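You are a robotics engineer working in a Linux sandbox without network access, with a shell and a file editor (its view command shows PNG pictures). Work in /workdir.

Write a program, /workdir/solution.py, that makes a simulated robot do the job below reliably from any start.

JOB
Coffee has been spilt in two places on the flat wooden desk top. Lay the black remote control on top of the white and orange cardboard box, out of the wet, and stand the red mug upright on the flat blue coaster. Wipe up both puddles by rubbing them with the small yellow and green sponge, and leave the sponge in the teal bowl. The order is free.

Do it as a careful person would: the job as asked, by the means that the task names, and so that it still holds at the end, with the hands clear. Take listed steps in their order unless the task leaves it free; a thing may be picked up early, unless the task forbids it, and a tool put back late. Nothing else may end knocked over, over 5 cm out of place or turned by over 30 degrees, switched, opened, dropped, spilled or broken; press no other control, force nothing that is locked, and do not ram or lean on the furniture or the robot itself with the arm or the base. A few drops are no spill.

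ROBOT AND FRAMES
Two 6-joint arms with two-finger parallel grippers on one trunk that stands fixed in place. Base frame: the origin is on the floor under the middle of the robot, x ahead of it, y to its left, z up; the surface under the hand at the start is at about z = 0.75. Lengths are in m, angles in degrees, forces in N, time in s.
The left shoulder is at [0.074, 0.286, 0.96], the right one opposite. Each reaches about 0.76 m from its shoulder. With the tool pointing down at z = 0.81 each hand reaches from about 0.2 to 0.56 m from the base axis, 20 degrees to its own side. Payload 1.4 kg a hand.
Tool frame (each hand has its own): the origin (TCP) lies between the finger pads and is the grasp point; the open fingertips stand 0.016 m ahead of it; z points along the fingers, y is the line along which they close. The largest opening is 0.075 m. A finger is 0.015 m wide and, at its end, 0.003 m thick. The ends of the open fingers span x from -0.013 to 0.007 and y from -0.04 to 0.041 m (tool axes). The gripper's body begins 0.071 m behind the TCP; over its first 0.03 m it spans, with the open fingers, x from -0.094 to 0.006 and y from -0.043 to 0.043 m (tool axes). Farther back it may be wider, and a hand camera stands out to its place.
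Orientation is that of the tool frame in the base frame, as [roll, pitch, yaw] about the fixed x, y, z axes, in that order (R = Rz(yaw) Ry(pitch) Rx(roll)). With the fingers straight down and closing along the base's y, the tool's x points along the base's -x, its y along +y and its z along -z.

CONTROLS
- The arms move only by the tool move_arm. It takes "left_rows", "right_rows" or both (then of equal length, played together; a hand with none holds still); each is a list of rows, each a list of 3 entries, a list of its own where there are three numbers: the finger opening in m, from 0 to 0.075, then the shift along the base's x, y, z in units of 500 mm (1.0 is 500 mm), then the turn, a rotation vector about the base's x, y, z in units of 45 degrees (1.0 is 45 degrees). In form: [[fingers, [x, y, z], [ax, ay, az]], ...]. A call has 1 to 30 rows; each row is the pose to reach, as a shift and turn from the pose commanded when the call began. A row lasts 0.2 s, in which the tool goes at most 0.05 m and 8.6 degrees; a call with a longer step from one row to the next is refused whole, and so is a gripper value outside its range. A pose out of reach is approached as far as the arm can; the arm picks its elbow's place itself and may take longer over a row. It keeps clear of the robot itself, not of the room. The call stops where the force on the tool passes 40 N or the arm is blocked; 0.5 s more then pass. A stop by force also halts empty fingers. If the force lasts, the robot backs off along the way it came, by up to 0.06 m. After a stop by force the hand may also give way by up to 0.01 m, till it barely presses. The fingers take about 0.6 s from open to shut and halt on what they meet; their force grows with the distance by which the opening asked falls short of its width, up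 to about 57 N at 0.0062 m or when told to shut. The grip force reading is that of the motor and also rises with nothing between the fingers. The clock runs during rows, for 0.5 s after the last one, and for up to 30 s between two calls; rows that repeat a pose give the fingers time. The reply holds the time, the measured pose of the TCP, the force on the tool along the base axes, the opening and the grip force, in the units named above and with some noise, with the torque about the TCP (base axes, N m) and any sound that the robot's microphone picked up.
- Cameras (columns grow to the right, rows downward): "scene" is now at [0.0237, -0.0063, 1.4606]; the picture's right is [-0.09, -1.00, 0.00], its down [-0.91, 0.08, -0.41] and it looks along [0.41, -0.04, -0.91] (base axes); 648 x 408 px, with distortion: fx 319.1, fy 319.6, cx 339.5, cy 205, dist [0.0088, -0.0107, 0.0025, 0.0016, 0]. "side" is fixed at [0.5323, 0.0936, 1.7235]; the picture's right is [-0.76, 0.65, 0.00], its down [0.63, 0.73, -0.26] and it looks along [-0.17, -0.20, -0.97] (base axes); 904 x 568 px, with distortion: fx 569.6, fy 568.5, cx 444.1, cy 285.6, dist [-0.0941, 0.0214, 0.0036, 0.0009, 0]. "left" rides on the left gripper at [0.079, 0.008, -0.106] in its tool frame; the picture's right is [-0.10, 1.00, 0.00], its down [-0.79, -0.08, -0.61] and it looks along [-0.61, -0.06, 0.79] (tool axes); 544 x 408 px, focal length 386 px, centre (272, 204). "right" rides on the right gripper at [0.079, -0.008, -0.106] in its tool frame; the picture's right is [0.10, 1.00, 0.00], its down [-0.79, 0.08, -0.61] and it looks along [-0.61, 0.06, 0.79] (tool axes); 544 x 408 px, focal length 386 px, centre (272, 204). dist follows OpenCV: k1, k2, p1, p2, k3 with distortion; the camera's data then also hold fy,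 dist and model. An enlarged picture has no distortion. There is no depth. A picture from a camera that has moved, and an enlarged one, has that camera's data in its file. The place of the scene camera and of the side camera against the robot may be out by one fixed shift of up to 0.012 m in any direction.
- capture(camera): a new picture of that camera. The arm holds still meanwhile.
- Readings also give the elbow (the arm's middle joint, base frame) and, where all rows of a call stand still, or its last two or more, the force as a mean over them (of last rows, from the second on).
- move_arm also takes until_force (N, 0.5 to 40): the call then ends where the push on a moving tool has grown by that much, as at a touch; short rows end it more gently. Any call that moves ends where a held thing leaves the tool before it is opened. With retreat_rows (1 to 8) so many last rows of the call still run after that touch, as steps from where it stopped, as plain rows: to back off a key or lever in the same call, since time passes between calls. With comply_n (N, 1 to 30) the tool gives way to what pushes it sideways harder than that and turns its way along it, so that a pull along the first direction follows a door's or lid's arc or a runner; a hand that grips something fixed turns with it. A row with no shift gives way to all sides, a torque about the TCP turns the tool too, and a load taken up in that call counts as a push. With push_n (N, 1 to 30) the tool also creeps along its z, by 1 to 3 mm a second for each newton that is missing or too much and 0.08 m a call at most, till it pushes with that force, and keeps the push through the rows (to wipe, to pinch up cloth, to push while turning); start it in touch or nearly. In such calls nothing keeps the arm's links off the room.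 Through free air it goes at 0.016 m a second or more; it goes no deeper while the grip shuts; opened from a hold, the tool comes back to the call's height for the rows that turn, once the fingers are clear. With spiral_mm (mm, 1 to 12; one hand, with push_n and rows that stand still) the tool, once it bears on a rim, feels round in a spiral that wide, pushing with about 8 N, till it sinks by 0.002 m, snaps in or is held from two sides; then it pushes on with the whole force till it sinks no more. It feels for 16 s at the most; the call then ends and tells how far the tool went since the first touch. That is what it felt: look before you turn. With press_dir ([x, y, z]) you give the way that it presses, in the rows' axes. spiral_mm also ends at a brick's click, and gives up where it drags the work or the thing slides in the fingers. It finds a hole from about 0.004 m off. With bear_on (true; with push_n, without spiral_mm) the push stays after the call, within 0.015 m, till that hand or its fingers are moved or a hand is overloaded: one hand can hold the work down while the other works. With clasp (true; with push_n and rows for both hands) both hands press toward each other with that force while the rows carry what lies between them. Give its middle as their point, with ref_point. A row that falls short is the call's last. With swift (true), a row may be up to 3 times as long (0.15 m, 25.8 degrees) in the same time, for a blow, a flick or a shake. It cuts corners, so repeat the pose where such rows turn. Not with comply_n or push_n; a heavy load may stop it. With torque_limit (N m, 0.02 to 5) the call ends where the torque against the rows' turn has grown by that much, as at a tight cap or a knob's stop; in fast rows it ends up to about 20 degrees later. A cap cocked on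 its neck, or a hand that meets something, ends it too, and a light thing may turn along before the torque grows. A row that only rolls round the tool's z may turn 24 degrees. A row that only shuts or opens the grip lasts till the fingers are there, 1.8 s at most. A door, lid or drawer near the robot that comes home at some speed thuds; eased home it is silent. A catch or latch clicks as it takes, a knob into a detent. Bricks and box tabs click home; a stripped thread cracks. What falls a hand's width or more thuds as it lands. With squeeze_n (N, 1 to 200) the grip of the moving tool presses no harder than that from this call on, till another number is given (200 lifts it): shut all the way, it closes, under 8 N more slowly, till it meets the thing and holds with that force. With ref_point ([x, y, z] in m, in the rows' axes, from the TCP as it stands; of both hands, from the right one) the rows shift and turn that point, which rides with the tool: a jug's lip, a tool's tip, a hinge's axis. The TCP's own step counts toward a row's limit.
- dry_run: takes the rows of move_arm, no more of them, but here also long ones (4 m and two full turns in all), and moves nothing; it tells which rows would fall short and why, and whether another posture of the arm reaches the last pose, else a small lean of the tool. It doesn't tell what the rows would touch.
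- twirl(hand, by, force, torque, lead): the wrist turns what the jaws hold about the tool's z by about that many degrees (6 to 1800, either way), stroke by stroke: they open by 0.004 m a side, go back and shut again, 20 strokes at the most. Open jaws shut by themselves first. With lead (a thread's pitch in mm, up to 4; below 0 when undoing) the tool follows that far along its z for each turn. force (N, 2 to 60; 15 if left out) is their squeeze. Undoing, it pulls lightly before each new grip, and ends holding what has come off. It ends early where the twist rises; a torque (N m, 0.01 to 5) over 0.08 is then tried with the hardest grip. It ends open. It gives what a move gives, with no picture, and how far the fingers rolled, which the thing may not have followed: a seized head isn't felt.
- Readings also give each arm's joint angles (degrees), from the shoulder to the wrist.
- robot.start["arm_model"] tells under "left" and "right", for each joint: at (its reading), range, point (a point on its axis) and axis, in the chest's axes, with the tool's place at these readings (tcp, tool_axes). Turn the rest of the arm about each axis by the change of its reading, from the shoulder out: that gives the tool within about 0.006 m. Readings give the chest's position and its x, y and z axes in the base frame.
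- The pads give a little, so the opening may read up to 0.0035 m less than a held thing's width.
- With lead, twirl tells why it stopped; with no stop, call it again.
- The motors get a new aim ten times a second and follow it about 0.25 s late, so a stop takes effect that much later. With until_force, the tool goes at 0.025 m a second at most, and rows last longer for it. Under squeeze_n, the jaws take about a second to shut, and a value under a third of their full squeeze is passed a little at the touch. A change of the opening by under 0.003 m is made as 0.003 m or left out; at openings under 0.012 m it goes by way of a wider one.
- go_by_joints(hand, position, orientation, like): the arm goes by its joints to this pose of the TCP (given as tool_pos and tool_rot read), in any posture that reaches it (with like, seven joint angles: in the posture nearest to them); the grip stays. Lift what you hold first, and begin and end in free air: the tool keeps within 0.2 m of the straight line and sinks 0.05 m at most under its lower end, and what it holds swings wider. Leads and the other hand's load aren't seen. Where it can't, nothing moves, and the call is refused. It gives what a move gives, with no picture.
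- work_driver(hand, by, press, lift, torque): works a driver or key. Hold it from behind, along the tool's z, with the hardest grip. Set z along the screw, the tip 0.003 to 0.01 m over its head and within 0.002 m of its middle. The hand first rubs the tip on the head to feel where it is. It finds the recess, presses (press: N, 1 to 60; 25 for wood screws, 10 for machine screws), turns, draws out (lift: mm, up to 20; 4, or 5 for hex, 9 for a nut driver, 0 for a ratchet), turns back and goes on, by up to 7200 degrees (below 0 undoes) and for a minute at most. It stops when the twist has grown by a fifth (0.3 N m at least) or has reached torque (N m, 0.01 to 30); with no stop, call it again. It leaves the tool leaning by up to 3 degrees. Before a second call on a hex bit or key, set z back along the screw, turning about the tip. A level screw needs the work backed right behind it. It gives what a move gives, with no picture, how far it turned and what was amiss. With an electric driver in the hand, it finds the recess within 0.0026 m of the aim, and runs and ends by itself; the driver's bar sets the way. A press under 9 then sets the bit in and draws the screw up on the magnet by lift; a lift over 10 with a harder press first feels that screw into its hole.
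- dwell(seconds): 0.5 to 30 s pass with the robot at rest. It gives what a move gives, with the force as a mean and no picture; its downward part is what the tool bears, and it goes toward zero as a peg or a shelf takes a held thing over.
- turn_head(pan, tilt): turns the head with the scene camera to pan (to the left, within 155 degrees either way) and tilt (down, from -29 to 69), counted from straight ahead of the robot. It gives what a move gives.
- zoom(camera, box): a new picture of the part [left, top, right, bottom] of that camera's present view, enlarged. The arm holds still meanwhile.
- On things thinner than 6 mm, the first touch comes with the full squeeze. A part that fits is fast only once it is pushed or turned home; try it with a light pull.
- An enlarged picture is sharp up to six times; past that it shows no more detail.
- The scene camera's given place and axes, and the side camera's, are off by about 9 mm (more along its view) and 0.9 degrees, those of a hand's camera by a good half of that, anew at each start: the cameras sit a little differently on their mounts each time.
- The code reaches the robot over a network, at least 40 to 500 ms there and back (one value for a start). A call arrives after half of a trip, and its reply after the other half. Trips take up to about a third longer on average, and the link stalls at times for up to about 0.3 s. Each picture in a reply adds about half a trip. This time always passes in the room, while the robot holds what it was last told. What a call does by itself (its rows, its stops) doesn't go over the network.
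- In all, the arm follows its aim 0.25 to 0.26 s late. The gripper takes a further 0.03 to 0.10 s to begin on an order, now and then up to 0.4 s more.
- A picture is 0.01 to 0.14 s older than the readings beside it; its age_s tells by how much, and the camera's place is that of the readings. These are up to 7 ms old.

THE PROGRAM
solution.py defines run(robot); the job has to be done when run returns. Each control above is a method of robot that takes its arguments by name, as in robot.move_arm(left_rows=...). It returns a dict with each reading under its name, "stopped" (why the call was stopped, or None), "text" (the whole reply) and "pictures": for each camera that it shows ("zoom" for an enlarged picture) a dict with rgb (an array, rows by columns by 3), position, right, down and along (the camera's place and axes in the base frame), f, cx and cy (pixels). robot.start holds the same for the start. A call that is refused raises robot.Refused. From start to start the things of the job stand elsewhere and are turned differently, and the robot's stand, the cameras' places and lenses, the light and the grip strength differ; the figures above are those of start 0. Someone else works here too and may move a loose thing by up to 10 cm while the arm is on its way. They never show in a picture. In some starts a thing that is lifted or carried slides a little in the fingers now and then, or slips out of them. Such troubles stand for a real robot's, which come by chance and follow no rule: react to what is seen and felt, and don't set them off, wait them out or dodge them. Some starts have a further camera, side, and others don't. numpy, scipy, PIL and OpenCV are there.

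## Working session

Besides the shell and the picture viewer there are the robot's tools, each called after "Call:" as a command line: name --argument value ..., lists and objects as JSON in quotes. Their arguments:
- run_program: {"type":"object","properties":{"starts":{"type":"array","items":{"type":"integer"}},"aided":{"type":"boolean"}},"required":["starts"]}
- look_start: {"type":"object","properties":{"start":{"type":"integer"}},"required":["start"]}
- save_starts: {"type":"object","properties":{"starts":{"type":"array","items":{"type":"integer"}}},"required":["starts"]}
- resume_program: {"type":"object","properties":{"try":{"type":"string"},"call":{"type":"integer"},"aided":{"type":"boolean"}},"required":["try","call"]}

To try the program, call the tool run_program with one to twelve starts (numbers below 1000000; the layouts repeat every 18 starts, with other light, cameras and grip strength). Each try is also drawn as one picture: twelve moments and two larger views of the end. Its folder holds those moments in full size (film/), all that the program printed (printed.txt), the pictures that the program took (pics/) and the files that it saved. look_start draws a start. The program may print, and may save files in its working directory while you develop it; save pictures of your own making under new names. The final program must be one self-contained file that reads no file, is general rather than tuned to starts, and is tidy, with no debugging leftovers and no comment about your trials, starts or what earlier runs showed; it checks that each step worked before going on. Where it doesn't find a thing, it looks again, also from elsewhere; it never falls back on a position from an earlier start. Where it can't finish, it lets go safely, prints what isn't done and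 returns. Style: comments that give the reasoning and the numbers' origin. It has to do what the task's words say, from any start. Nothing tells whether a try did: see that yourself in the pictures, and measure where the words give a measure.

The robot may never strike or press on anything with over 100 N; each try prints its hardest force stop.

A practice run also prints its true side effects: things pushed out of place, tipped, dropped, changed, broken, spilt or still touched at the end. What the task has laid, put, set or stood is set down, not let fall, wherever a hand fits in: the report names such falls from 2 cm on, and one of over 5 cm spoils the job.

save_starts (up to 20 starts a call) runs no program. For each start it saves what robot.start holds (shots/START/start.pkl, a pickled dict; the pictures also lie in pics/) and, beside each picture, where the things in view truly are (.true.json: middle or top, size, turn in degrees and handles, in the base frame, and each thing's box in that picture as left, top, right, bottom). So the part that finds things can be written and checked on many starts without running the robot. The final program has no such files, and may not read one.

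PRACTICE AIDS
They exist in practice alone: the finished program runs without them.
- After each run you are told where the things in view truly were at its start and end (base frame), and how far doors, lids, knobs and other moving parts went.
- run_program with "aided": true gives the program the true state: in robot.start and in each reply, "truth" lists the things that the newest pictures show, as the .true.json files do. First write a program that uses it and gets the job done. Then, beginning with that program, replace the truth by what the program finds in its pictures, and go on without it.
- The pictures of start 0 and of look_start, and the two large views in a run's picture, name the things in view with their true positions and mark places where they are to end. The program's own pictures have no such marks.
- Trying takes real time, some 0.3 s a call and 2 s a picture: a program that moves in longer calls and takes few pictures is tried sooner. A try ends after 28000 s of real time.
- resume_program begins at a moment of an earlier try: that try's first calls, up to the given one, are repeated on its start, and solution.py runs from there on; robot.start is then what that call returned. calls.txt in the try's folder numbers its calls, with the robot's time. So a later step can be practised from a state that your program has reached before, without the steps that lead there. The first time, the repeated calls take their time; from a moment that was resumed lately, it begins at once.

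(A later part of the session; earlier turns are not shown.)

```bash
cd /workdir; cat src/f_job.py; cat dev/rec.py dev/z_dev.py; ls; ls runs 2>/dev/null | tail
```

```text
# ------------------------------------------------------------------------------ the job

SPONGE_SQUEEZE = 0.62          # share of its width that the sponge is squeezed to: about 8 N
# What the fingers read in a sound grip. The mug's wall is 4.5 mm thick, but a flat finger
# spans its curve, and the more so the deeper it reaches in.
GRIP_WIDTHS = {"mug": (0.0065, 0.015), "remote": (0.036, 0.047)}
# How far the hand is pressed on to set a thing down (m, see Arm.sink). The mug's 4 N make it hang
# some 20 mm below its aim, so the coaster bears most of them before the press comes up to zero.
PRESS = {"mug": -0.007, "remote": 0.003, "sponge": 0.005}


class Job:
    def __init__(self, robot):
        self.left, self.right = self.arms = [Arm(robot, side) for side in ("left", "right")]
        self.desk = Desk(robot, self.arms)
        self.seen = set()
        self.has_rubbed = self.dry = False
        for arm in self.arms:
            first = View(robot.start["pictures"][arm.side]), arm.pos, arm.axes
            self.clear_away(arm)
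            arm.calibrate([first, (arm.take(), arm.pos, arm.axes)])
        self.desk.calibrate()

    @staticmethod
    def parked(arm):
        """High up at its own side, where it is out of the head's view."""
        return Pose(np.array([0.24, 0.43 * arm.outward, 1.0]), 30 * arm.outward, 0.0)

    def planner(self, arm, *without):
        return Planner(arm, self.desk, without)

    def travel(self, arm, end):
        """Go to a pose clear of everything. A load goes gently and no higher than it must."""
        if not arm.load:
            arm.drop_trim()
        # Under the mug's weight the hand hangs up to 2 cm lower than it reads.
        margin = 0.03 if arm.load and arm.load.shape is MUG else 0.02
        pace = 0.02 if arm.load else 0.03
        way = self.planner(arm).way_to(end, margin, pace)
        arm.play(arm.course(arm.pose, way[0], pace) + way[1:] + arm.course(way[-1], end, pace))
        self.check_load(arm)

    def check_load(self, arm):
        if arm.load and not arm.holds():
            raise Setback(f"the {arm.load.name} has slipped out of the fingers")

    # -- taking and setting down

    def choose_hold(self, arm, name, places):
        """The hold that suits both the grasp and the places where the thing has to go: (planner, foot, yaw)."""
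        thing = self.desk.things[name].shifted(arm.offset)
        # What it lies on is not in the way: the open fingers fit onto the box and into the bowl.
        planner = self.planner(arm, name, *(base for base in ("box", "bowl") if self.rests_on(name, base)))
        rated = [(planner.rate_grasp(hold, thing),
                  against + 4 * planner.overhead(planner.grasp_pose(hold, thing).shifted(0.06 * UP)), hold)
                 for hold, against in holds_for(name, thing)]
        best, best_rating = None, -np.inf
        for grasp, against, hold in sorted(rated, key=lambda entry: entry[1] - entry[0]):
            if grasp > 0 and grasp - against > best_rating:
                ratings, drawbacks, _ = zip(*(there.best_place(hold, foot, yaw) for there, foot, yaw in places))
                rating = min(grasp, *ratings) - against - max(drawbacks)
                if rating > best_rating:
                    best, best_rating = hold, rating
        if best is None:
            raise Setback(f"there is no way to take the {name} where it has to go")
        return best

    def close_in(self, arm, hold):
        """Bring the open fingers round a thing, guided by the hand's camera."""
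        name = hold.name
        planner = self.planner(arm)
        thing = self.desk.things[name].shifted(arm.offset)
        level = self.desk.things[name].foot[2]
        arm.opening = hold.opening
        self.travel(arm, planner.look_pose(hold, thing))
        if self.desk.has_changed(arm):
            raise Setback("something has been moved")
        # Head and hand disagree by up to 3 cm sideways and 2 cm in height.
        view = arm.look()
        thing = search(view, thing, 0.036, [thing.yaw], 0.02)
        thing, lean = refine(view, thing, rise=0.012, lean=3.0, pivot=arm.pos)
        if thing.support < SURE or abs(thing.foot[2] - level) > 0.04:
            raise Setback(f"the {arm.side} hand doesn't find the {name}")
        arm.move(planner.grasp_pose(hold, thing).shifted(NEAR_LOOK * UP), 0.015)
        # From so near only part of the thing shows, so the first look's findings are kept to within 1 cm.
        view = arm.look(lean)
        thing = search(view, thing, 0.008, [thing.yaw], 0.008)
        thing = refine(view, thing, slack=0.005, twist=5.0, rise=0.005, lean=1.5, pivot=arm.pos)[0]
        if thing.support < SURE:
            raise Setback(f"the {name} isn't under the fingers")
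        arm.offset = thing.foot - self.desk.things[name].foot
        for other in self.arms:        # it is mostly the head's error, and so the best first guess for both
            other.offset = other.offset if other.offset.any() else arm.offset
        grasp = planner.grasp_pose(hold, thing)
        arm.move(grasp.at_height(arm.pose.pos[2]))
        # The remote is thinner than the camera's sense of height is good, so the fingertips feel for the desk.
        floor = grasp.pos[2] - (0.012 if name == "remote" else 0.0)
        # Camera and readings are each out by up to 15 mm in height, their mean by less.
        if arm.sink(floor, 0.005, 0.008) and arm.pos[2] > grasp.pos[2] - arm.offset[2] / 2 + 0.014:
            raise Setback(f"the {arm.side} hand has met something on its way down")

    def take(self, arm, hold):
        """Grip a thing and lift it."""
        self.close_in(arm, hold)
        arm.set_opening(SPONGE_SQUEEZE * hold.shape.width if hold.name == "sponge" else 0.0)
        least, most = GRIP_WIDTHS.get(hold.name, (arm.opening - 0.005, arm.opening + 0.005))
        for _ in range(2):
            if hold.shape is MUG and arm.holds() and arm.width < least + 0.0005:   # only the tips have it: go deeper
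                arm.set_opening(hold.opening)
                arm.sink(arm.pos[2] - 0.005, 0.005, 0.005)
                arm.set_opening(0.0)
        if not (arm.holds() and least < arm.width < most):
            raise Setback(f"the fingers didn't close properly on the {hold.name}")
        arm.load, arm.taken_from = hold, self.desk.things.pop(hold.name)
        arm.drop_trim()
        arm.move(replace(arm.pose, pos=arm.pos + 0.045 * UP), 0.012)
        arm.make_up()
        self.check_load(arm)

    def sight_load(self, arm, z):
        """Once the held thing bears on a level, the head sees exactly where it is. Put the offset right by that.

        Returns the correction. The readings are within 2 cm, and a fit of a thing so largely
        hidden is only trusted with half of what shows borne out.
        """
        carried = arm.carried()
        guess = replace(carried, foot=np.r_[carried.foot[:2], z])
        view = self.desk.picture(guess.foot + 0.03 * UP, 0.14)
        view.reveal(guess.shape.looks, "blue", "teal")
        fit = seek(view, guess, 0.02, 0.0)
        correction = (guess.foot - fit.foot) * (fit.support > 0.48 and level_gap(guess.foot, fit.foot) < 0.026)
        arm.offset = arm.offset + correction
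        return correction

    def set_on(self, arm, name, rise):
        """Set the held thing down on another, so high above that one's foot, and let go once it sits right."""
        desk, load = self.desk, arm.load
        desk.survey()
        for attempt in range(5):
            base = desk.place_of(name)
            goal = base.foot + rise * UP
            down = self.planner(arm, name).best_place(load, goal + arm.offset,
                                                      base.yaw if load.shape is REMOTE else None)[2]
            if down is None:
                raise Setback(f"the {name} is out of reach")
            hover = down.shifted((base.top - goal[2] + 0.04) * UP)
            self.travel(arm, hover)
            if desk.has_changed(arm):
                continue
            bears = arm.sink(down.pos[2] - 0.03, PRESS[load.name] + 0.001 * attempt, 0.005)
            self.check_load(arm)
            if bears and not desk.has_changed(arm):
                # Heights read true within 15 mm. If it is higher, it has caught on the bowl's rim or on the box.
                # The long remote may hang askew, and so touch with one end while its middle is 15 mm up.
                caught = arm.carried().foot[2] > goal[2] + (0.032 if load.shape is REMOTE else 0.02)
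                if load.shape is MUG or (caught and load.shape is not REMOTE):
                    self.sight_load(arm, arm.carried().foot[2] if caught else goal[2])
                # The coaster is only 16 mm wider than the mug's foot; box and bowl leave more play.
                play = (0.008 if load.shape is MUG else 0.012) + 0.002 * attempt
                if not caught and level_gap(arm.carried().foot, goal) < play:
                    return self.let_go(arm)
            arm.move(arm.pose.at_height(hover.pos[2]), 0.015)
        raise Setback(f"the {load.name} doesn't come to sit on the {name}")

    def let_go(self, arm):
        """Open the fingers and draw them out, up and back along their own slant."""
        arm.relax(0.004)
        self.desk.things[arm.load.name] = arm.carried()
        arm.set_opening(arm.load.opening)
        arm.load = None
        bowl = self.desk.things.get("bowl")
        if bowl and bowl.covers(arm.pos - arm.offset):
            self.centre_over(arm, bowl.shifted(arm.offset))
        arm.move(arm.pose.shifted(0.045 * UP - 0.015 * along(arm.pose.heading)), 0.015)

    @staticmethod
    def centre_over(arm, bowl):
        """The sponge settles in the bowl's middle; a finger that leant on it there would roll it out up the wall."""
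        view = arm.look()
        bowl = refine(view, search(view, bowl, 0.016, [0.0], 0.012), slack=0.01, rise=0.008, lean=3.0, pivot=arm.pos)[0]
        if bowl.support > SURE:
            across = along(arm.pose.heading + 90)
            arm.move(replace(arm.pose, pos=arm.pos + across * np.clip((bowl.foot - arm.pos) @ across, -0.01, 0.01)))
            arm.make_up()

    def put_aside(self, arm):
        """Set the held thing down on the free place nearest to where it was taken."""
        arm.move(arm.pose.shifted(0.04 * UP), 0.015)
        self.desk.survey()
        planner = self.planner(arm)
        grid = np.arange(-0.12, 0.121, 0.02)
        home = np.r_[arm.taken_from.foot[:2], MAT_Z] + arm.offset
        for shift in sorted((np.array([x, y, 0.0]) for x in grid if x > -0.03 for y in grid), key=np.linalg.norm):
            rating, _, down = planner.best_place(arm.load, home + shift)
            if rating > 0.3:
                self.travel(arm, down.shifted(0.04 * UP))
                return
        raise Setback(f"there is no free place for the {arm.load.name}")

    def clear_away(self, arm):
        """Bring a hand from wherever it is back to its side, empty."""
        parked = self.parked(arm)
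        for attempt in range(4):
            try:
                if arm.load and arm.holds():
                    if attempt < 2:    # after that, wherever it is will have to do
                        self.put_aside(arm)
                    arm.sink(DESK_Z - 0.03 - arm.load.foot[2], PRESS[arm.load.name] + 0.003, 0.005)
                    self.let_go(arm)
                arm.load = None
                if np.linalg.norm(arm.pos - parked.pos) > 0.03:
                    arm.drop_trim()
                    if arm.opening < arm.width + 0.003 and arm.holds():
                        arm.set_opening(min(arm.width + 0.035, OPEN))
                    # At this height the fingers pass over a mug, wherever it may have got to.
                    arm.move(arm.pose.at_height(max(arm.pose.pos[2], 0.885)), 0.025)
                    arm.opening = OPEN
                    self.travel(arm, parked)
                    arm.check_aim()
                return
            except Setback as setback:
                print(f"While clearing the {arm.side} hand away: {setback}.")

    # -- the steps

    def move_onto(self, name, base_name):
        arm, base = self.left, self.desk.things[base_name]
        goal = base.foot + base.shape.height * UP + arm.offset
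        place = self.planner(arm, name, base_name), goal, base.yaw if name == "remote" else None
        self.take(arm, self.choose_hold(arm, name, [place]))
        # Under a load the hand reaches this much farther out than it reads.
        arm.offset = arm.offset - 0.006 * along(bearing(goal - arm.base))
        self.set_on(arm, base_name, base.shape.height)

    def use_sponge(self):
        arm, desk = self.right, self.desk
        # The strokes reach up to 4 cm beyond a puddle's middle.
        places = [puddle.mean(axis=0) for puddle in desk.puddles]
        places = [place + 0.04 * along(bearing(place - arm.base)) for place in places]
        places.append(desk.things["bowl"].foot)
        planner = self.planner(arm, *desk.things)
        self.take(arm, self.choose_hold(arm, "sponge", [(planner, place + arm.offset, None) for place in places]))
        if not self.dry:
            self.wipe_up(arm)
        self.set_on(arm, "bowl", SPONGE_IN_BOWL)

    def wipe_up(self, arm):
        """Rub wherever the head sees coffee, until it sees none."""
        # From here the hand hides neither the puddles nor the bowl.
        aside = arm.load.pose_for(np.array([0.33, -0.36, DESK_Z + 0.07]), -10.0)
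        for rounds_left in range(6, -1, -1):
            self.travel(arm, aside)
            self.desk.survey()
            patches = self.desk.puddles
            if self.has_rubbed:
                patches = [patch for patch in map(self.desk.still_wet, patches) if len(patch)]
            self.dry = not patches
            if self.dry or not rounds_left:
                return
            self.has_rubbed = True
            # The farthest comes last: from there the offset holds best for the bowl.
            for patch in sorted(patches, key=lambda patch: patch[:, 0].mean()):
                self.rub(arm, patch + arm.offset)

    def rub(self, arm, wet):
        poses = self.planner(arm).strokes(arm.load, wet)
        level = poses[0].pos[2]
        self.travel(arm, poses[0].shifted(0.035 * UP))
        arm.drop_trim()
        arm.sink(level - 0.02, 0.003, 0.004)
        level = arm.pose.pos[2]
        correction = self.sight_load(arm, DESK_Z)
        for pose in poses:
            arm.move(pose.shifted(correction).at_height(level), 0.016)
            self.check_load(arm)
            if level_gap(arm.pos, arm.pose.pos) > 0.028:   # it sticks: press less
                level += 0.003
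        arm.move(replace(arm.pose, pos=arm.pos + 0.04 * UP), 0.015)

    # -- what is left to do

    def missing(self):
        """The things of the job that the latest survey didn't show. The coaster may hide under the mug."""
        return NAMES - self.seen - {"wallet"} - ({"coaster"} if self.rests_on("mug", "coaster") else set())

    def outlooks(self):
        """Pictures of the desk, one after the other as they are asked for, and whether each is the head's."""
        yield self.desk.overview(), True
        for side in (0.3, -0.3):       # farther to each side
            yield self.desk.picture(np.array([0.42, side, DESK_Z]), 0.24), True
        for arm in self.arms:          # from the side and high up, a hand sees behind the box and the mug
            try:
                self.travel(arm, Pose(np.array([0.32, 0.38 * arm.outward, 0.98]), -40 * arm.outward, 0.0))
            except Setback as setback:
                print(f"While looking round: {setback}.")
            view = arm.look()
            self.clear_away(arm)
            yield view, False

    def look_over(self):
        """Survey the desk, and look from elsewhere for what doesn't show."""
        desk, self.seen = self.desk, set()
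        for view, by_head in self.outlooks():
            self.seen |= desk.survey(view, self.missing() if self.seen else NAMES, by_head)
            if not self.has_rubbed:    # later on, a smear could pass for a puddle
                desk.find_puddles(view)
            if not self.missing() and (self.has_rubbed or len(desk.puddles) == 2):
                return

    def rests_on(self, name, base, margin=0.0):
        """Whether a thing was just seen on another, with its middle at least a margin inside that one's edge."""
        things = self.desk.things
        return (name in self.seen and {name, base} <= set(things) and things[base].covers(things[name].foot, margin)
                and (base == "bowl" or things[name].foot[2] > things[base].top - 0.003))

    def undone(self):
        """The steps that the latest survey shows not to be done: (words, things needed, action).

        The margins are the radius of the mug's foot and half the remote's width.
        """
        steps = []
        if not self.rests_on("mug", "coaster", 0.033):
            steps.append(("standing the mug on the coaster", {"mug", "coaster"},
                          lambda: self.move_onto("mug", "coaster")))
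        if not self.rests_on("remote", "box", 0.020):
            steps.append(("laying the remote on the box", {"remote", "box"},
                          lambda: self.move_onto("remote", "box")))
        if not self.dry or not self.rests_on("sponge", "bowl", SEATED):
            steps.append(("leaving the sponge in the bowl" if self.dry else "wiping up the coffee",
                          {"sponge", "bowl"}, self.use_sponge))
        return steps

    def work(self):
        tries = Counter()
        while True:
            self.look_over()
            steps = [step for step in self.undone() if step[1] <= self.seen and tries[step[0]] < 8]
            if not steps:
                return
            words, _, action = steps[0]
            tries[words] += 1
            try:
                action()
            except Setback as setback:
                print(f"While {words}: {setback}.")
            for arm in self.arms:
                self.clear_away(arm)


def run(robot):
    job = Job(robot)
    job.work()
    left = [words for words, _, _ in job.undone()]
    if len(job.desk.puddles) < 2:
        left.append("finding both puddles")
    print("Not done: " + "; ".join(left) + "." if left else "All is done.")


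# ---- development only
import pickle
class Rec:
    def __init__(s,robot): s._r=robot; s.start=robot.start; s.Refused=robot.Refused; s.log=[('start',{},robot.start)]
    def __getattr__(s,name):
        f=getattr(s._r,name)
        def call(**kw):
            r=f(**kw); s.log.append((name,kw,r))
            if r.get('stopped'): print('  STOP',r['time'],r['stopped'][:70])
            return r
        return call
    def note(s,*a): s.log.append(('note',{},a))
    def save(s): pickle.dump(s.log,open('log.pkl','wb'))
def true_thing(T,name):
    key={'mug':'mug','coaster':'printed coaster','box':'thermal box','remote':'remote control','bowl':'food bowl','sponge':'sponge'}[name]
    t=[t for t in T if t['name']==key][0]; c=np.array(t['centre'],float); shape=globals()[name.upper()]
    if name=='sponge':
        k=np.array(t['corners'])[:,:2]; e=[k[1]-k[0],k[2]-k[1]]; e=max(e,key=np.linalg.norm)
        return Thing(shape,np.r_[c[:2],c[2]-0.016],bearing(e))
    yaw=t['yaw']+(90 if name=='remote' else 0); c[2]=t['foot_top_z'][0]
    if name=='mug': c=c-0.019*along(yaw)
    return Thing(shape,c,yaw)
def mm(v): return np.round(np.array(v)*1000,1)


_run=run
def run(robot):
    if 'left' not in robot.start.get('pictures',{}):
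        robot.start['pictures']={s:robot.capture(camera=s)['pictures'][s] for s in('left','right')}
    robot=Rec(robot)
    try: _run(robot)
    finally: robot.save()
__pycache__
a.png
dev
pics
runs
shots
solution.py
src
src_v13
src_v14
src_v15
src_v16
src_v17
start0
025_start409
025_start410
025_start412
025_start417
026_start414
026_start415
026_start416
026_start418
026_start420
026_start421
```

```bash
cd /workdir; diff -r src_v17 src
```

```text
diff -r src_v17/b_vision.py src/b_vision.py
28a29
> FALLEN_MUG = Shape("red", 0.095, 0.078, 0.078, 0.001)
44c45
<     """A shape at a place. For the mug, yaw is the way its handle points."""
---
>     """A shape at a place. For the mug, yaw is the way its handle points; once it has fallen, its opening."""
67a69,74
>     def mug_frame(self):
>         """The middle of the mug's foot and the mug's own axes, whether it stands or lies."""
>         if self.shape is MUG:
>             return self.foot, turn(self.yaw * UP)
>         return self.place(np.array([-MUG.height / 2, 0.0, MUG.corner])), turn(self.yaw * UP) @ turn([0, 90, 0])
> 
106c113
<         if self.shape is not MUG:
---
>         if self.shape not in (MUG, FALLEN_MUG):
110,119c117,127
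<         # The mug is white inside, so only the near half of its wall is red.
<         radius = MUG.corner
<         half = np.degrees(np.arccos(min(radius / max(level_gap(view.pos, self.foot), 1e-3), 0.9)))
<         arc = np.array([along(bearing(view.pos - self.foot) + a) for a in np.linspace(-half, half, 19)])
<         return self.foot + np.vstack([arc * (radius - 0.002) + 0.002 * UP,
<                                       arc[-1] * radius + 0.012 * UP,
<                                       arc[-1] * radius + (MUG.height - 0.002) * UP,
<                                       arc[-2:0:-1] * (radius - 0.001) + MUG.height * UP,
<                                       arc[0] * radius + (MUG.height - 0.002) * UP,
<                                       arc[0] * radius + 0.012 * UP])
---
>         # The mug is white inside and underneath, so only the near half of its wall is red.
>         foot, axes = self.mug_frame()
>         radius, eye = MUG.corner, (view.pos - foot) @ axes
>         half = np.degrees(np.arccos(min(radius / max(np.hypot(eye[0], eye[1]), 1e-3), 0.9)))
>         arc = np.array([along(bearing(eye) + a) for a in np.linspace(-half, half, 19)])
>         return foot + np.vstack([arc * (radius - 0.002) + 0.002 * UP,
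>                                  arc[-1] * radius + 0.012 * UP,
>                                  arc[-1] * radius + (MUG.height - 0.002) * UP,
>                                  arc[-2:0:-1] * (radius - 0.001) + MUG.height * UP,
>                                  arc[0] * radius + (MUG.height - 0.002) * UP,
>                                  arc[0] * radius + 0.012 * UP]) @ axes.T
393c401
<         colours = {MUG: ["deep red"], BOWL: ["teal", "foam"]}.get(shape, [shape.looks])
---
>         colours = {MUG: ["deep red"], FALLEN_MUG: ["deep red"], BOWL: ["teal", "foam"]}.get(shape, [shape.looks])
425a434,456
> 
> 
> def find_opening(view, mug):
>     """Turn a fallen mug end for end if it then covers the red beside its wall better.
> 
>     Its handle sits nearer to the rim, and a red ring runs round its foot.
>     """
>     def drawn(points, thickness):
>         pixels = view.project(points).round().astype(np.int32)
>         return cv2.polylines(np.zeros_like(view.hidden), [pixels], False, 1, round(thickness * view.scale(mug.foot)))
> 
>     def score(end):
>         foot, axes = end.mug_frame()
>         # It lies with its handle to one side, anywhere from down on the desk to level.
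>         handles = [Thing(MUG, np.zeros(3), side * roll).handle() for side in (-1, 1) for roll in range(60, 91, 5)]
>         ring = drawn(foot + MUG.ring(0.002, 0.003) @ axes.T, 0.004)
>         return max((red * (ring | drawn(foot + handle @ axes.T, 0.009))).sum() for handle in handles)
> 
>     wall = cv2.fillPoly(drawn(mug.border(view), 0.003), [view.project(mug.border(view)).round().astype(np.int32)], 1)
>     red = (view.evidence("red") - 0.5) * (1 - wall)
>     SC[:]=[score(mug)/view.scale(mug.foot)**2*1e6,score(replace(mug, yaw=mug.yaw + 180))/view.scale(mug.foot)**2*1e6]
>     return max((mug, replace(mug, yaw=mug.yaw + 180)), key=score)
> SC=[0,0]
diff -r src_v17/d_desk.py src/d_desk.py
86c86
<         remotes = []
---
>         remotes = [find(view, REMOTE, DESK_Z, placed)]
89,91c89,91
<             remotes = [seek(view, Thing(REMOTE, np.r_[patch.mean(axis=0)[:2], box.top]), 0.024)
<                        for patch in blobs(view, dark, box.top + REMOTE.height / 2, 2e-3)]
<         remotes = [fit for fit in remotes if fit.support > SURE] or [find(view, REMOTE, DESK_Z, placed)]
---
>             remotes += [seek(view, Thing(REMOTE, np.r_[patch.mean(axis=0)[:2], box.top]), 0.024)
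>                         for patch in blobs(view, dark, box.top + REMOTE.height / 2, 2e-3)]
>             remotes = [fit for fit in remotes if fit.foot[2] >= box.top and fit.support > SURE] or remotes
```

```bash
cd /workdir; cp -r src src_fallen; cp src_v17/b_vision.py src/b_vision.py; bash dev/build.sh; cp dev/sol.py solution.py; python3 -m py_compile solution.py; awk 'length>120 {print FILENAME": "FNR": "length}' solution.py; python3 -m pyflakes solution.py 2>&1 | head; wc solution.py; cp -r src src_v18
```

```text
solution.py: 1071: 121
python3.13: No module named pyflakes
 1519  9755 78378 solution.py
```

Call:
run_program --starts '[504,505,506,507,508,509,510,511,512,513,514,515]' --aided false

```text
start 504: the program ran to its end; ended at 281 s after 188 calls; force stops 0; side effects: none; picture: runs/027_start504/film.png
truly, at the start (base frame, m): remote control middle [0.49, -0.05, 0.76], turned -90.0 degrees; thermal box middle [0.48, 0.12, 0.783], turned -90.0 degrees; mug middle [0.349, 0.097, 0.8], turned -83.0 degrees; printed coaster middle [0.625, 0.105, 0.76], turned 37.0 degrees; sponge middle [0.354, -0.278, 0.766]; food bowl middle [0.508, -0.328, 0.771], turned -167.0 degrees; remote control dimmer key middle [0.485, -0.059, 0.771], slid to -0.0 (shut 0.0, open 0.002); remote control brighter key middle [0.51, -0.041, 0.771], slid to -0.0 (shut 0.0, open 0.002); remote control input key middle [0.535, -0.059, 0.771], slid to -0.0 (shut 0.0, open 0.002); remote control power key middle [0.558, -0.041, 0.771], slid to -0.0 (shut 0.0, open 0.002); black keyboard mute key middle [0.45, 0.322, 0.774], slid to -0.0 (shut 0.0, open 0.004); black keyboard number pad enter key middle [0.469, 0.322, 0.774], slid to -0.0 (shut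 0.0, open 0.004); black keyboard number pad dot key middle [0.45, 0.341, 0.774], slid to -0.0 (shut 0.0, open 0.004); lower boom arm middle [0.65, -0.456, 1.029], turned to -0.0 degrees (shut -25.0, open 20.0); black keyboard calc key middle [0.488, 0.323, 0.774], slid to -0.0 (shut 0.0, open 0.004); black keyboard number pad three key middle [0.469, 0.341, 0.774], slid to -0.0 (shut 0.0, open 0.004)
truly, at the end (base frame, m): remote control middle [0.482, 0.117, 0.823], turned -19.0 degrees; thermal box middle [0.48, 0.12, 0.783], turned -90.0 degrees; mug middle [0.647, 0.107, 0.814], turned 12.0 degrees; printed coaster middle [0.625, 0.105, 0.76], turned 37.0 degrees; sponge middle [0.508, -0.326, 0.776]; food bowl middle [0.508, -0.328, 0.771], turned -167.0 degrees; gamepad right stick middle [0.352, 0.448, 0.799], turned to -0.0 degrees (shut -20.0, open 20.0); gamepad left stick middle [0.343, 0.491, 0.799], turned to -0.0 degrees (shut -20.0, open 20.0); gamepad two key middle [0.375, 0.424, 0.79], slid to -0.0 (shut 0.0, open 0.002); gamepad pause key middle [0.374, 0.475, 0.791], slid to -0.0 (shut 0.0, open 0.002); gamepad one key middle [0.38, 0.439, 0.79], slid to -0.0 (shut 0.0, open 0.002); gamepad middle [0.341, 0.469, 0.773], turned -78.0 degrees; gamepad cross key middle [0.36, 0.518, 0.791], slid to -0.0 (shut 0.0, open 0.002); black keyboard right ctrl key middle [0.447, 0.436, 0.774], slid to -0.0 (shut 0.0, open 0.004); black keyboard fn key middle [0.447, 0.455, 0.774], slid to -0.0 (shut 0.0, open 0.004); black keyboard left key middle [0.448, 0.417, 0.774], slid to -0.0 (shut 0.0, open 0.004)
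truly, parts that move: remote control dimmer key slides from 0 (shut) to 2 (open) mm: -0 at the start, -0 to -0 on the way, -0 at the end; remote control brighter key slides from 0 (shut) to 2 (open) mm: -0 at the start, -0 to -0 on the way, -0 at the end; remote control input key slides from 0 (shut) to 2 (open) mm: -0 at the start, -0 to -0 on the way, -0 at the end; remote control power key slides from 0 (shut) to 2 (open) mm: -0 at the start, -0 to -0 on the way, -0 at the end; black keyboard mute key slides from 0 (shut) to 4 (open) mm: -0 at the start, -0 to -0 on the way, -0 at the end; black keyboard number pad enter key slides from 0 (shut) to 4 (open) mm: -0 at the start, -0 to -0 on the way, -0 at the end; black keyboard number pad dot key slides from 0 (shut) to 4 (open) mm: -0 at the start, -0 to -0 on the way, -0 at the end; lower boom arm turns from -25 (shut) to 20 (open) degrees: -0 at the start, -0 to -0 on the way, -0 at the end
All is done.

start 505: the program ran to its end; ended at 272 s after 215 calls; force stops 0; side effects: none; picture: runs/027_start505/film.png
truly, at the start (base frame, m): remote control middle [0.44, -0.015, 0.76], turned -88.0 degrees; thermal box middle [0.459, 0.183, 0.783], turned -71.0 degrees; mug middle [0.312, 0.164, 0.8], turned -5.0 degrees; printed coaster middle [0.606, 0.127, 0.76], turned -2.0 degrees; sponge middle [0.287, -0.198, 0.766]; food bowl middle [0.503, -0.259, 0.771], turned -8.0 degrees; remote control dimmer key middle [0.435, -0.024, 0.771], slid to -0.0 (shut 0.0, open 0.002); remote control brighter key middle [0.46, -0.005, 0.771], slid to -0.0 (shut 0.0, open 0.002); remote control input key middle [0.485, -0.022, 0.771], slid to -0.0 (shut 0.0, open 0.002); remote control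 power key middle [0.508, -0.003, 0.771], slid to -0.0 (shut 0.0, open 0.002); leather wallet middle [0.613, -0.087, 0.757]; black keyboard mute key middle [0.4, 0.372, 0.774], slid to -0.0 (shut 0.0, open 0.004); upper boom arm middle [0.598, -0.118, 1.251], turned to -0.0 degrees (shut -20.0, open 45.0); black keyboard number pad enter key middle [0.419, 0.372, 0.774], slid to -0.0 (shut 0.0, open 0.004); lower boom arm middle [0.6, -0.406, 1.029], turned to -0.0 degrees (shut -25.0, open 20.0); black keyboard number pad dot key middle [0.4, 0.391, 0.774], slid to -0.0 (shut 0.0, open 0.004)
truly, at the end (base frame, m): remote control middle [0.461, 0.192, 0.823], turned -162.0 degrees; thermal box middle [0.459, 0.183, 0.783], turned -71.0 degrees; mug middle [0.595, 0.134, 0.814], turned 158.0 degrees; printed coaster middle [0.606, 0.127, 0.76], turned -2.0 degrees; sponge middle [0.503, -0.257, 0.778]; food bowl middle [0.503, -0.259, 0.771], turned -8.0 degrees; gamepad right stick middle [0.302, 0.498, 0.799], turned to -0.0 degrees (shut -20.0, open 20.0); gamepad two key middle [0.325, 0.474, 0.79], slid to -0.0 (shut 0.0, open 0.002); gamepad left stick middle [0.293, 0.541, 0.799], turned to -0.0 degrees (shut -20.0, open 20.0); gamepad one key middle [0.33, 0.489, 0.79], slid to -0.0 (shut 0.0, open 0.002); gamepad pause key middle [0.324, 0.525, 0.791], slid to -0.0 (shut 0.0, open 0.002); gamepad middle [0.291, 0.519, 0.773], turned -78.0 degrees; gamepad cross key middle [0.31, 0.568, 0.791], slid to -0.0 (shut 0.0, open 0.002); black keyboard right key middle [0.399, 0.429, 0.774], slid to -0.0 (shut 0.0, open 0.004); black keyboard down key middle [0.398, 0.448, 0.774], slid to -0.0 (shut 0.0, open 0.004); black keyboard number pad zero key middle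 [0.399, 0.41, 0.774], slid to -0.0 (shut 0.0, open 0.004)
truly, parts that move: remote control dimmer key slides from 0 (shut) to 2 (open) mm: -0 at the start, -0 to -0 on the way, -0 at the end; remote control brighter key slides from 0 (shut) to 2 (open) mm: -0 at the start, -0 to -0 on the way, -0 at the end; remote control input key slides from 0 (shut) to 2 (open) mm: -0 at the start, -0 to -0 on the way, -0 at the end; remote control power key slides from 0 (shut) to 2 (open) mm: -0 at the start, -0 to -0 on the way, -0 at the end; black keyboard mute key slides from 0 (shut) to 4 (open) mm: -0 at the start, -0 to -0 on the way, -0 at the end; upper boom arm turns from -20 (shut) to 45 (open) degrees: -0 at the start, -0 to -0 on the way, -0 at the end; black keyboard number pad enter key slides from 0 (shut) to 4 (open) mm: -0 at the start, -0 to -0 on the way, -0 at the end; lower boom arm turns from -25 (shut) to 20 (open) degrees: -0 at the start, -0 to -0 on the way, -0 at the end
While standing the mug on the coaster: the fingers didn't close properly on the mug.
All is done.

start 506: the program ran to its end; ended at 308 s after 229 calls; force stops 0; side effects: none; picture: runs/027_start506/film.png
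truly, at the start (base frame, m): remote control middle [0.49, 0.0, 0.76], turned -90.0 degrees; thermal box middle [0.472, 0.179, 0.783], turned -83.0 degrees; mug middle [0.334, 0.122, 0.8], turned -166.0 degrees; printed coaster middle [0.624, 0.186, 0.76], turned -41.0 degrees; sponge middle [0.318, -0.17, 0.766]; food bowl middle [0.461, -0.339, 0.771], turned -92.0 degrees; remote control dimmer key middle [0.485, -0.009, 0.771], slid to -0.0 (shut 0.0, open 0.002); remote control brighter key middle [0.51, 0.009, 0.771], slid to -0.0 (shut 0.0, open 0.002); remote control input key middle [0.535, -0.009, 0.771], slid to -0.0 (shut 0.0, open 0.002); remote control power key middle [0.558, 0.009, 0.771], slid to -0.0 (shut 0.0, open 0.002); black keyboard mute key middle [0.45, 0.372, 0.774], slid to -0.0 (shut 0.0, open 0.004); black keyboard number pad enter key middle [0.469, 0.372, 0.774], slid to -0.0 (shut 0.0, open 0.004); black keyboard number pad dot key middle [0.45, 0.391, 0.774], slid to -0.0 (shut 0.0, open 0.004); lower boom arm middle [0.65, -0.406, 1.029], turned to -0.0 degrees (shut -25.0, open 20.0); black keyboard calc key middle [0.488, 0.373, 0.774], slid to -0.0 (shut 0.0, open 0.004); black keyboard number pad three key middle [0.469, 0.391, 0.774], slid to -0.0 (shut 0.0, open 0.004)
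truly, at the end (base frame, m): remote control middle [0.484, 0.196, 0.823], turned -172.0 degrees; thermal box middle [0.472, 0.179, 0.783], turned -83.0 degrees; mug middle [0.612, 0.168, 0.814], turned -115.0 degrees; printed coaster middle [0.624, 0.186, 0.76], turned -41.0 degrees; sponge middle [0.462, -0.339, 0.776]; food bowl middle [0.461, -0.339, 0.771], turned -92.0 degrees; gamepad right stick middle [0.352, 0.498, 0.799], turned to -0.0 degrees (shut -20.0, open 20.0); gamepad left stick middle [0.343, 0.541, 0.799], turned to -0.0 degrees (shut -20.0, open 20.0); gamepad two key middle [0.375, 0.474, 0.79], slid to -0.0 (shut 0.0, open 0.002); gamepad one key middle [0.38, 0.489, 0.79], slid to -0.0 (shut 0.0, open 0.002); gamepad pause key middle [0.374, 0.525, 0.791], slid to -0.0 (shut 0.0, open 0.002); gamepad middle [0.341, 0.519, 0.773], turned -78.0 degrees; gamepad cross key middle [0.36, 0.568, 0.791], slid to -0.0 (shut 0.0, open 0.002); black keyboard down key middle [0.448, 0.448, 0.774], slid to -0.0 (shut 0.0, open 0.004); black keyboard right key middle [0.449, 0.429, 0.774], slid to -0.0 (shut 0.0, open 0.004); black keyboard left key middle [0.448, 0.467, 0.774], slid to -0.0 (shut 0.0, open 0.004)
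truly, parts that move: remote control dimmer key slides from 0 (shut) to 2 (open) mm: -0 at the start, -0 to -0 on the way, -0 at the end; remote control brighter key slides from 0 (shut) to 2 (open) mm: -0 at the start, -0 to -0 on the way, -0 at the end; remote control input key slides from 0 (shut) to 2 (open) mm: -0 at the start, -0 to -0 on the way, -0 at the end; remote control power key slides from 0 (shut) to 2 (open) mm: -0 at the start, -0 to -0 on the way, -0 at the end; black keyboard mute key slides from 0 (shut) to 4 (open) mm: -0 at the start, -0 to -0 on the way, -0 at the end; black keyboard number pad enter key slides from 0 (shut) to 4 (open) mm: -0 at the start, -0 to -0 on the way, -0 at the end; black keyboard number pad dot key slides from 0 (shut) to 4 (open) mm: -0 at the start, -0 to -0 on the way, -0 at the end; lower boom arm turns from -25 (shut) to 20 (open) degrees: -0 at the start, -0 to -0 on the way, -0 at the end
All is done.

start 507: the program ran to its end; ended at 260 s after 209 calls; force stops 0; side effects: none; picture: runs/027_start507/film.png
truly, at the start (base frame, m): remote control middle [0.49, 0.05, 0.76], turned -90.0 degrees; thermal box middle [0.482, 0.183, 0.783], turned 86.0 degrees; mug middle [0.352, 0.247, 0.8], turned -56.0 degrees; printed coaster middle [0.61, 0.15, 0.76], turned -176.0 degrees; sponge middle [0.361, -0.19, 0.766]; food bowl middle [0.505, -0.214, 0.771], turned 7.0 degrees; remote control dimmer key middle [0.485, 0.041, 0.771], slid to -0.0 (shut 0.0, open 0.002); remote control brighter key middle [0.51, 0.059, 0.771], slid to -0.0 (shut 0.0, open 0.002); remote control input key middle [0.535, 0.041, 0.771], slid to -0.0 (shut 0.0, open 0.002); remote control power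 key middle [0.558, 0.059, 0.771], slid to -0.0 (shut 0.0, open 0.002); black keyboard mute key middle [0.45, 0.422, 0.774], slid to -0.0 (shut 0.0, open 0.004); black keyboard number pad enter key middle [0.469, 0.422, 0.774], slid to -0.0 (shut 0.0, open 0.004); black keyboard number pad dot key middle [0.45, 0.441, 0.774], slid to -0.0 (shut 0.0, open 0.004); black keyboard calc key middle [0.488, 0.423, 0.774], slid to -0.0 (shut 0.0, open 0.004); black keyboard number pad three key middle [0.469, 0.441, 0.774], slid to -0.0 (shut 0.0, open 0.004); black keyboard plus key middle [0.507, 0.423, 0.774], slid to -0.0 (shut 0.0, open 0.004)
truly, at the end (base frame, m): remote control middle [0.497, 0.16, 0.823], turned -10.0 degrees; thermal box middle [0.482, 0.183, 0.783], turned 86.0 degrees; mug middle [0.63, 0.153, 0.814], turned 19.0 degrees; printed coaster middle [0.61, 0.15, 0.76], turned -176.0 degrees; sponge middle [0.508, -0.212, 0.776]; food bowl middle [0.507, -0.213, 0.771], turned 7.0 degrees; gamepad right stick middle [0.352, 0.548, 0.799], turned to -0.0 degrees (shut -20.0, open 20.0); gamepad two key middle [0.375, 0.524, 0.79], slid to -0.0 (shut 0.0, open 0.002); gamepad one key middle [0.38, 0.539, 0.79], slid to -0.0 (shut 0.0, open 0.002); gamepad left stick middle [0.343, 0.591, 0.799], turned to -0.0 degrees (shut -20.0, open 20.0); gamepad pause key middle [0.374, 0.575, 0.791], slid to -0.0 (shut 0.0, open 0.002); gamepad middle [0.341, 0.569, 0.773], turned -78.0 degrees; gamepad cross key middle [0.36, 0.618, 0.791], slid to -0.0 (shut 0.0, open 0.002); black keyboard number pad dot key middle [0.45, 0.441, 0.774], slid to -0.0 (shut 0.0, open 0.004); black keyboard number pad zero key middle [0.449, 0.46, 0.774], slid to -0.0 (shut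 0.0, open 0.004); black keyboard mute key middle [0.45, 0.422, 0.774], slid to -0.0 (shut 0.0, open 0.004)
truly, parts that move: remote control dimmer key slides from 0 (shut) to 2 (open) mm: -0 at the start, -0 to -0 on the way, -0 at the end; remote control brighter key slides from 0 (shut) to 2 (open) mm: -0 at the start, -0 to -0 on the way, -0 at the end; remote control input key slides from 0 (shut) to 2 (open) mm: -0 at the start, -0 to -0 on the way, -0 at the end; remote control power key slides from 0 (shut) to 2 (open) mm: -0 at the start, -0 to -0 on the way, -0 at the end; black keyboard mute key slides from 0 (shut) to 4 (open) mm: -0 at the start, -0 to -0 on the way, -0 at the end; black keyboard number pad enter key slides from 0 (shut) to 4 (open) mm: -0 at the start, -0 to -0 on the way, -0 at the end; black keyboard number pad dot key slides from 0 (shut) to 4 (open) mm: -0 at the start, -0 to -0 on the way, -0 at the end; black keyboard calc key slides from 0 (shut) to 4 (open) mm: -0 at the start, -0 to -0 on the way, -0 at the end
While laying the remote on the box: the left hand has met something on its way down.
All is done.

start 508: the program ran to its end; ended at 248 s after 188 calls; force stops 0; side effects: none; picture: runs/027_start508/film.png
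truly, at the start (base frame, m): remote control middle [0.494, -0.061, 0.76], turned -83.0 degrees; thermal box middle [0.413, 0.202, 0.783], turned -159.0 degrees; mug middle [0.452, 0.04, 0.8], turned 170.0 degrees; printed coaster middle [0.614, 0.077, 0.76], turned -5.0 degrees; sponge middle [0.351, -0.214, 0.766]; food bowl middle [0.445, -0.358, 0.771], turned -81.0 degrees; remote control dimmer key middle [0.49, -0.071, 0.771], slid to -0.0 (shut 0.0, open 0.002); remote control brighter key middle [0.513, -0.05, 0.771], slid to -0.0 (shut 0.0, open 0.002); remote control input key middle [0.54, -0.065, 0.771], slid to -0.0 (shut 0.0, open 0.002); remote control power key middle [0.561, -0.044, 0.771], slid to -0.0 (shut 0.0, open 0.002); black keyboard mute key middle [0.45, 0.322, 0.774], slid to -0.0 (shut 0.0, open 0.004); black keyboard number pad enter key middle [0.469, 0.322, 0.774], slid to -0.0 (shut 0.0, open 0.004); black keyboard number pad dot key middle [0.45, 0.341, 0.774], slid to -0.0 (shut 0.0, open 0.004); black keyboard calc key middle [0.488, 0.323, 0.774], slid to -0.0 (shut 0.0, open 0.004); black keyboard number pad three key middle [0.469, 0.341, 0.774], slid to -0.0 (shut 0.0, open 0.004); black keyboard number pad zero key middle [0.449, 0.36, 0.774], slid to -0.0 (shut 0.0, open 0.004)
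truly, at the end (base frame, m): remote control middle [0.411, 0.203, 0.823], turned -67.0 degrees; thermal box middle [0.413, 0.202, 0.783], turned -159.0 degrees; mug middle [0.601, 0.092, 0.814], turned 143.0 degrees; printed coaster middle [0.614, 0.077, 0.76], turned -5.0 degrees; sponge middle [0.445, -0.357, 0.775]; food bowl middle [0.445, -0.358, 0.771], turned -81.0 degrees; gamepad right stick middle [0.352, 0.448, 0.799], turned to -0.0 degrees (shut -20.0, open 20.0); gamepad left stick middle [0.343, 0.491, 0.799], turned to -0.0 degrees (shut -20.0, open 20.0); gamepad two key middle [0.375, 0.424, 0.79], slid to -0.0 (shut 0.0, open 0.002); gamepad pause key middle [0.374, 0.475, 0.791], slid to -0.0 (shut 0.0, open 0.002); gamepad one key middle [0.38, 0.439, 0.79], slid to -0.0 (shut 0.0, open 0.002); gamepad cross key middle [0.36, 0.518, 0.791], slid to -0.0 (shut 0.0, open 0.002); gamepad middle [0.341, 0.469, 0.773], turned -78.0 degrees; black keyboard right ctrl key middle [0.447, 0.436, 0.774], slid to -0.0 (shut 0.0, open 0.004); black keyboard fn key middle [0.447, 0.455, 0.774], slid to -0.0 (shut 0.0, open 0.004); black keyboard left key middle [0.448, 0.417, 0.774], slid to -0.0 (shut 0.0, open 0.004)
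truly, parts that move: remote control dimmer key slides from 0 (shut) to 2 (open) mm: -0 at the start, -0 to -0 on the way, -0 at the end; remote control brighter key slides from 0 (shut) to 2 (open) mm: -0 at the start, -0 to -0 on the way, -0 at the end; remote control input key slides from 0 (shut) to 2 (open) mm: -0 at the start, -0 to -0 on the way, -0 at the end; remote control power key slides from 0 (shut) to 2 (open) mm: -0 at the start, -0 to -0 on the way, -0 at the end; black keyboard mute key slides from 0 (shut) to 4 (open) mm: -0 at the start, -0 to -0 on the way, -0 at the end; black keyboard number pad enter key slides from 0 (shut) to 4 (open) mm: -0 at the start, -0 to -0 on the way, -0 at the end; black keyboard number pad dot key slides from 0 (shut) to 4 (open) mm: -0 at the start, -0 to -0 on the way, -0 at the end; black keyboard calc key slides from 0 (shut) to 4 (open) mm: -0 at the start, -0 to -0 on the way, -0 at the end
All is done.

start 509: the program ran to its end; ended at 325 s after 224 calls; force stops 0; side effects: none; picture: runs/027_start509/film.png
truly, at the start (base frame, m): remote control middle [0.49, 0.05, 0.76], turned -90.0 degrees; thermal box middle [0.506, 0.245, 0.783], turned -90.0 degrees; mug middle [0.341, 0.231, 0.8], turned -110.0 degrees; printed coaster middle [0.625, 0.157, 0.76], turned 104.0 degrees; sponge middle [0.364, -0.126, 0.766]; food bowl middle [0.44, -0.261, 0.771], turned -175.0 degrees; remote control dimmer key middle [0.485, 0.041, 0.771], slid to -0.0 (shut 0.0, open 0.002); remote control brighter key middle [0.51, 0.059, 0.771], slid to -0.0 (shut 0.0, open 0.002); remote control input key middle [0.535, 0.041, 0.771], slid to -0.0 (shut 0.0, open 0.002); remote control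 power key middle [0.558, 0.059, 0.771], slid to -0.0 (shut 0.0, open 0.002); lower boom arm middle [0.65, -0.356, 1.029], turned to -0.0 degrees (shut -25.0, open 20.0); leather wallet middle [0.663, -0.037, 0.757]; upper boom arm middle [0.648, -0.068, 1.251], turned to -0.0 degrees (shut -20.0, open 45.0); black keyboard mute key middle [0.45, 0.422, 0.774], slid to -0.0 (shut 0.0, open 0.004); black keyboard number pad enter key middle [0.469, 0.422, 0.774], slid to -0.0 (shut 0.0, open 0.004); boom swivel middle [0.65, -0.365, 0.806], turned to -0.0 degrees (shut -20.0, open 75.0)
truly, at the end (base frame, m): remote control middle [0.517, 0.209, 0.823], turned -19.0 degrees; thermal box middle [0.506, 0.245, 0.783], turned -90.0 degrees; mug middle [0.612, 0.142, 0.814], turned -123.0 degrees; printed coaster middle [0.625, 0.157, 0.76], turned 104.0 degrees; sponge middle [0.441, -0.261, 0.775]; food bowl middle [0.44, -0.261, 0.771], turned -175.0 degrees; gamepad right stick middle [0.352, 0.548, 0.799], turned to -0.0 degrees (shut -20.0, open 20.0); gamepad two key middle [0.375, 0.524, 0.79], slid to -0.0 (shut 0.0, open 0.002); gamepad one key middle [0.38, 0.539, 0.79], slid to -0.0 (shut 0.0, open 0.002); gamepad left stick middle [0.343, 0.591, 0.799], turned to -0.0 degrees (shut -20.0, open 20.0); gamepad pause key middle [0.374, 0.575, 0.791], slid to -0.0 (shut 0.0, open 0.002); gamepad middle [0.341, 0.569, 0.773], turned -78.0 degrees; black keyboard mute key middle [0.45, 0.422, 0.774], slid to -0.0 (shut 0.0, open 0.004); black keyboard number pad dot key middle [0.45, 0.441, 0.774], slid to -0.0 (shut 0.0, open 0.004); black keyboard number pad zero key middle [0.449, 0.46, 0.774], slid to -0.0 (shut 0.0, open 0.004); gamepad cross key middle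 [0.36, 0.618, 0.791], slid to -0.0 (shut 0.0, open 0.002)
truly, parts that move: remote control dimmer key slides from 0 (shut) to 2 (open) mm: -0 at the start, -0 to -0 on the way, -0 at the end; remote control brighter key slides from 0 (shut) to 2 (open) mm: -0 at the start, -0 to -0 on the way, -0 at the end; remote control input key slides from 0 (shut) to 2 (open) mm: -0 at the start, -0 to -0 on the way, -0 at the end; remote control power key slides from 0 (shut) to 2 (open) mm: -0 at the start, -0 to -0 on the way, -0 at the end; lower boom arm turns from -25 (shut) to 20 (open) degrees: -0 at the start, -0 to -0 on the way, -0 at the end; upper boom arm turns from -20 (shut) to 45 (open) degrees: -0 at the start, -0 to -0 on the way, -0 at the end; black keyboard mute key slides from 0 (shut) to 4 (open) mm: -0 at the start, -0 to -0 on the way, -0 at the end; black keyboard number pad enter key slides from 0 (shut) to 4 (open) mm: -0 at the start, -0 to -0 on the way, -0 at the end
While standing the mug on the coaster: something has been moved.
While laying the remote on the box: the left arm was stopped: stopped in row 6 (left hand): the held thing left the tool; the commanded pose is now the measured one.
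All is done.

start 510: the program ran to its end; ended at 244 s after 185 calls; force stops 0; side effects: none; picture: runs/027_start510/film.png
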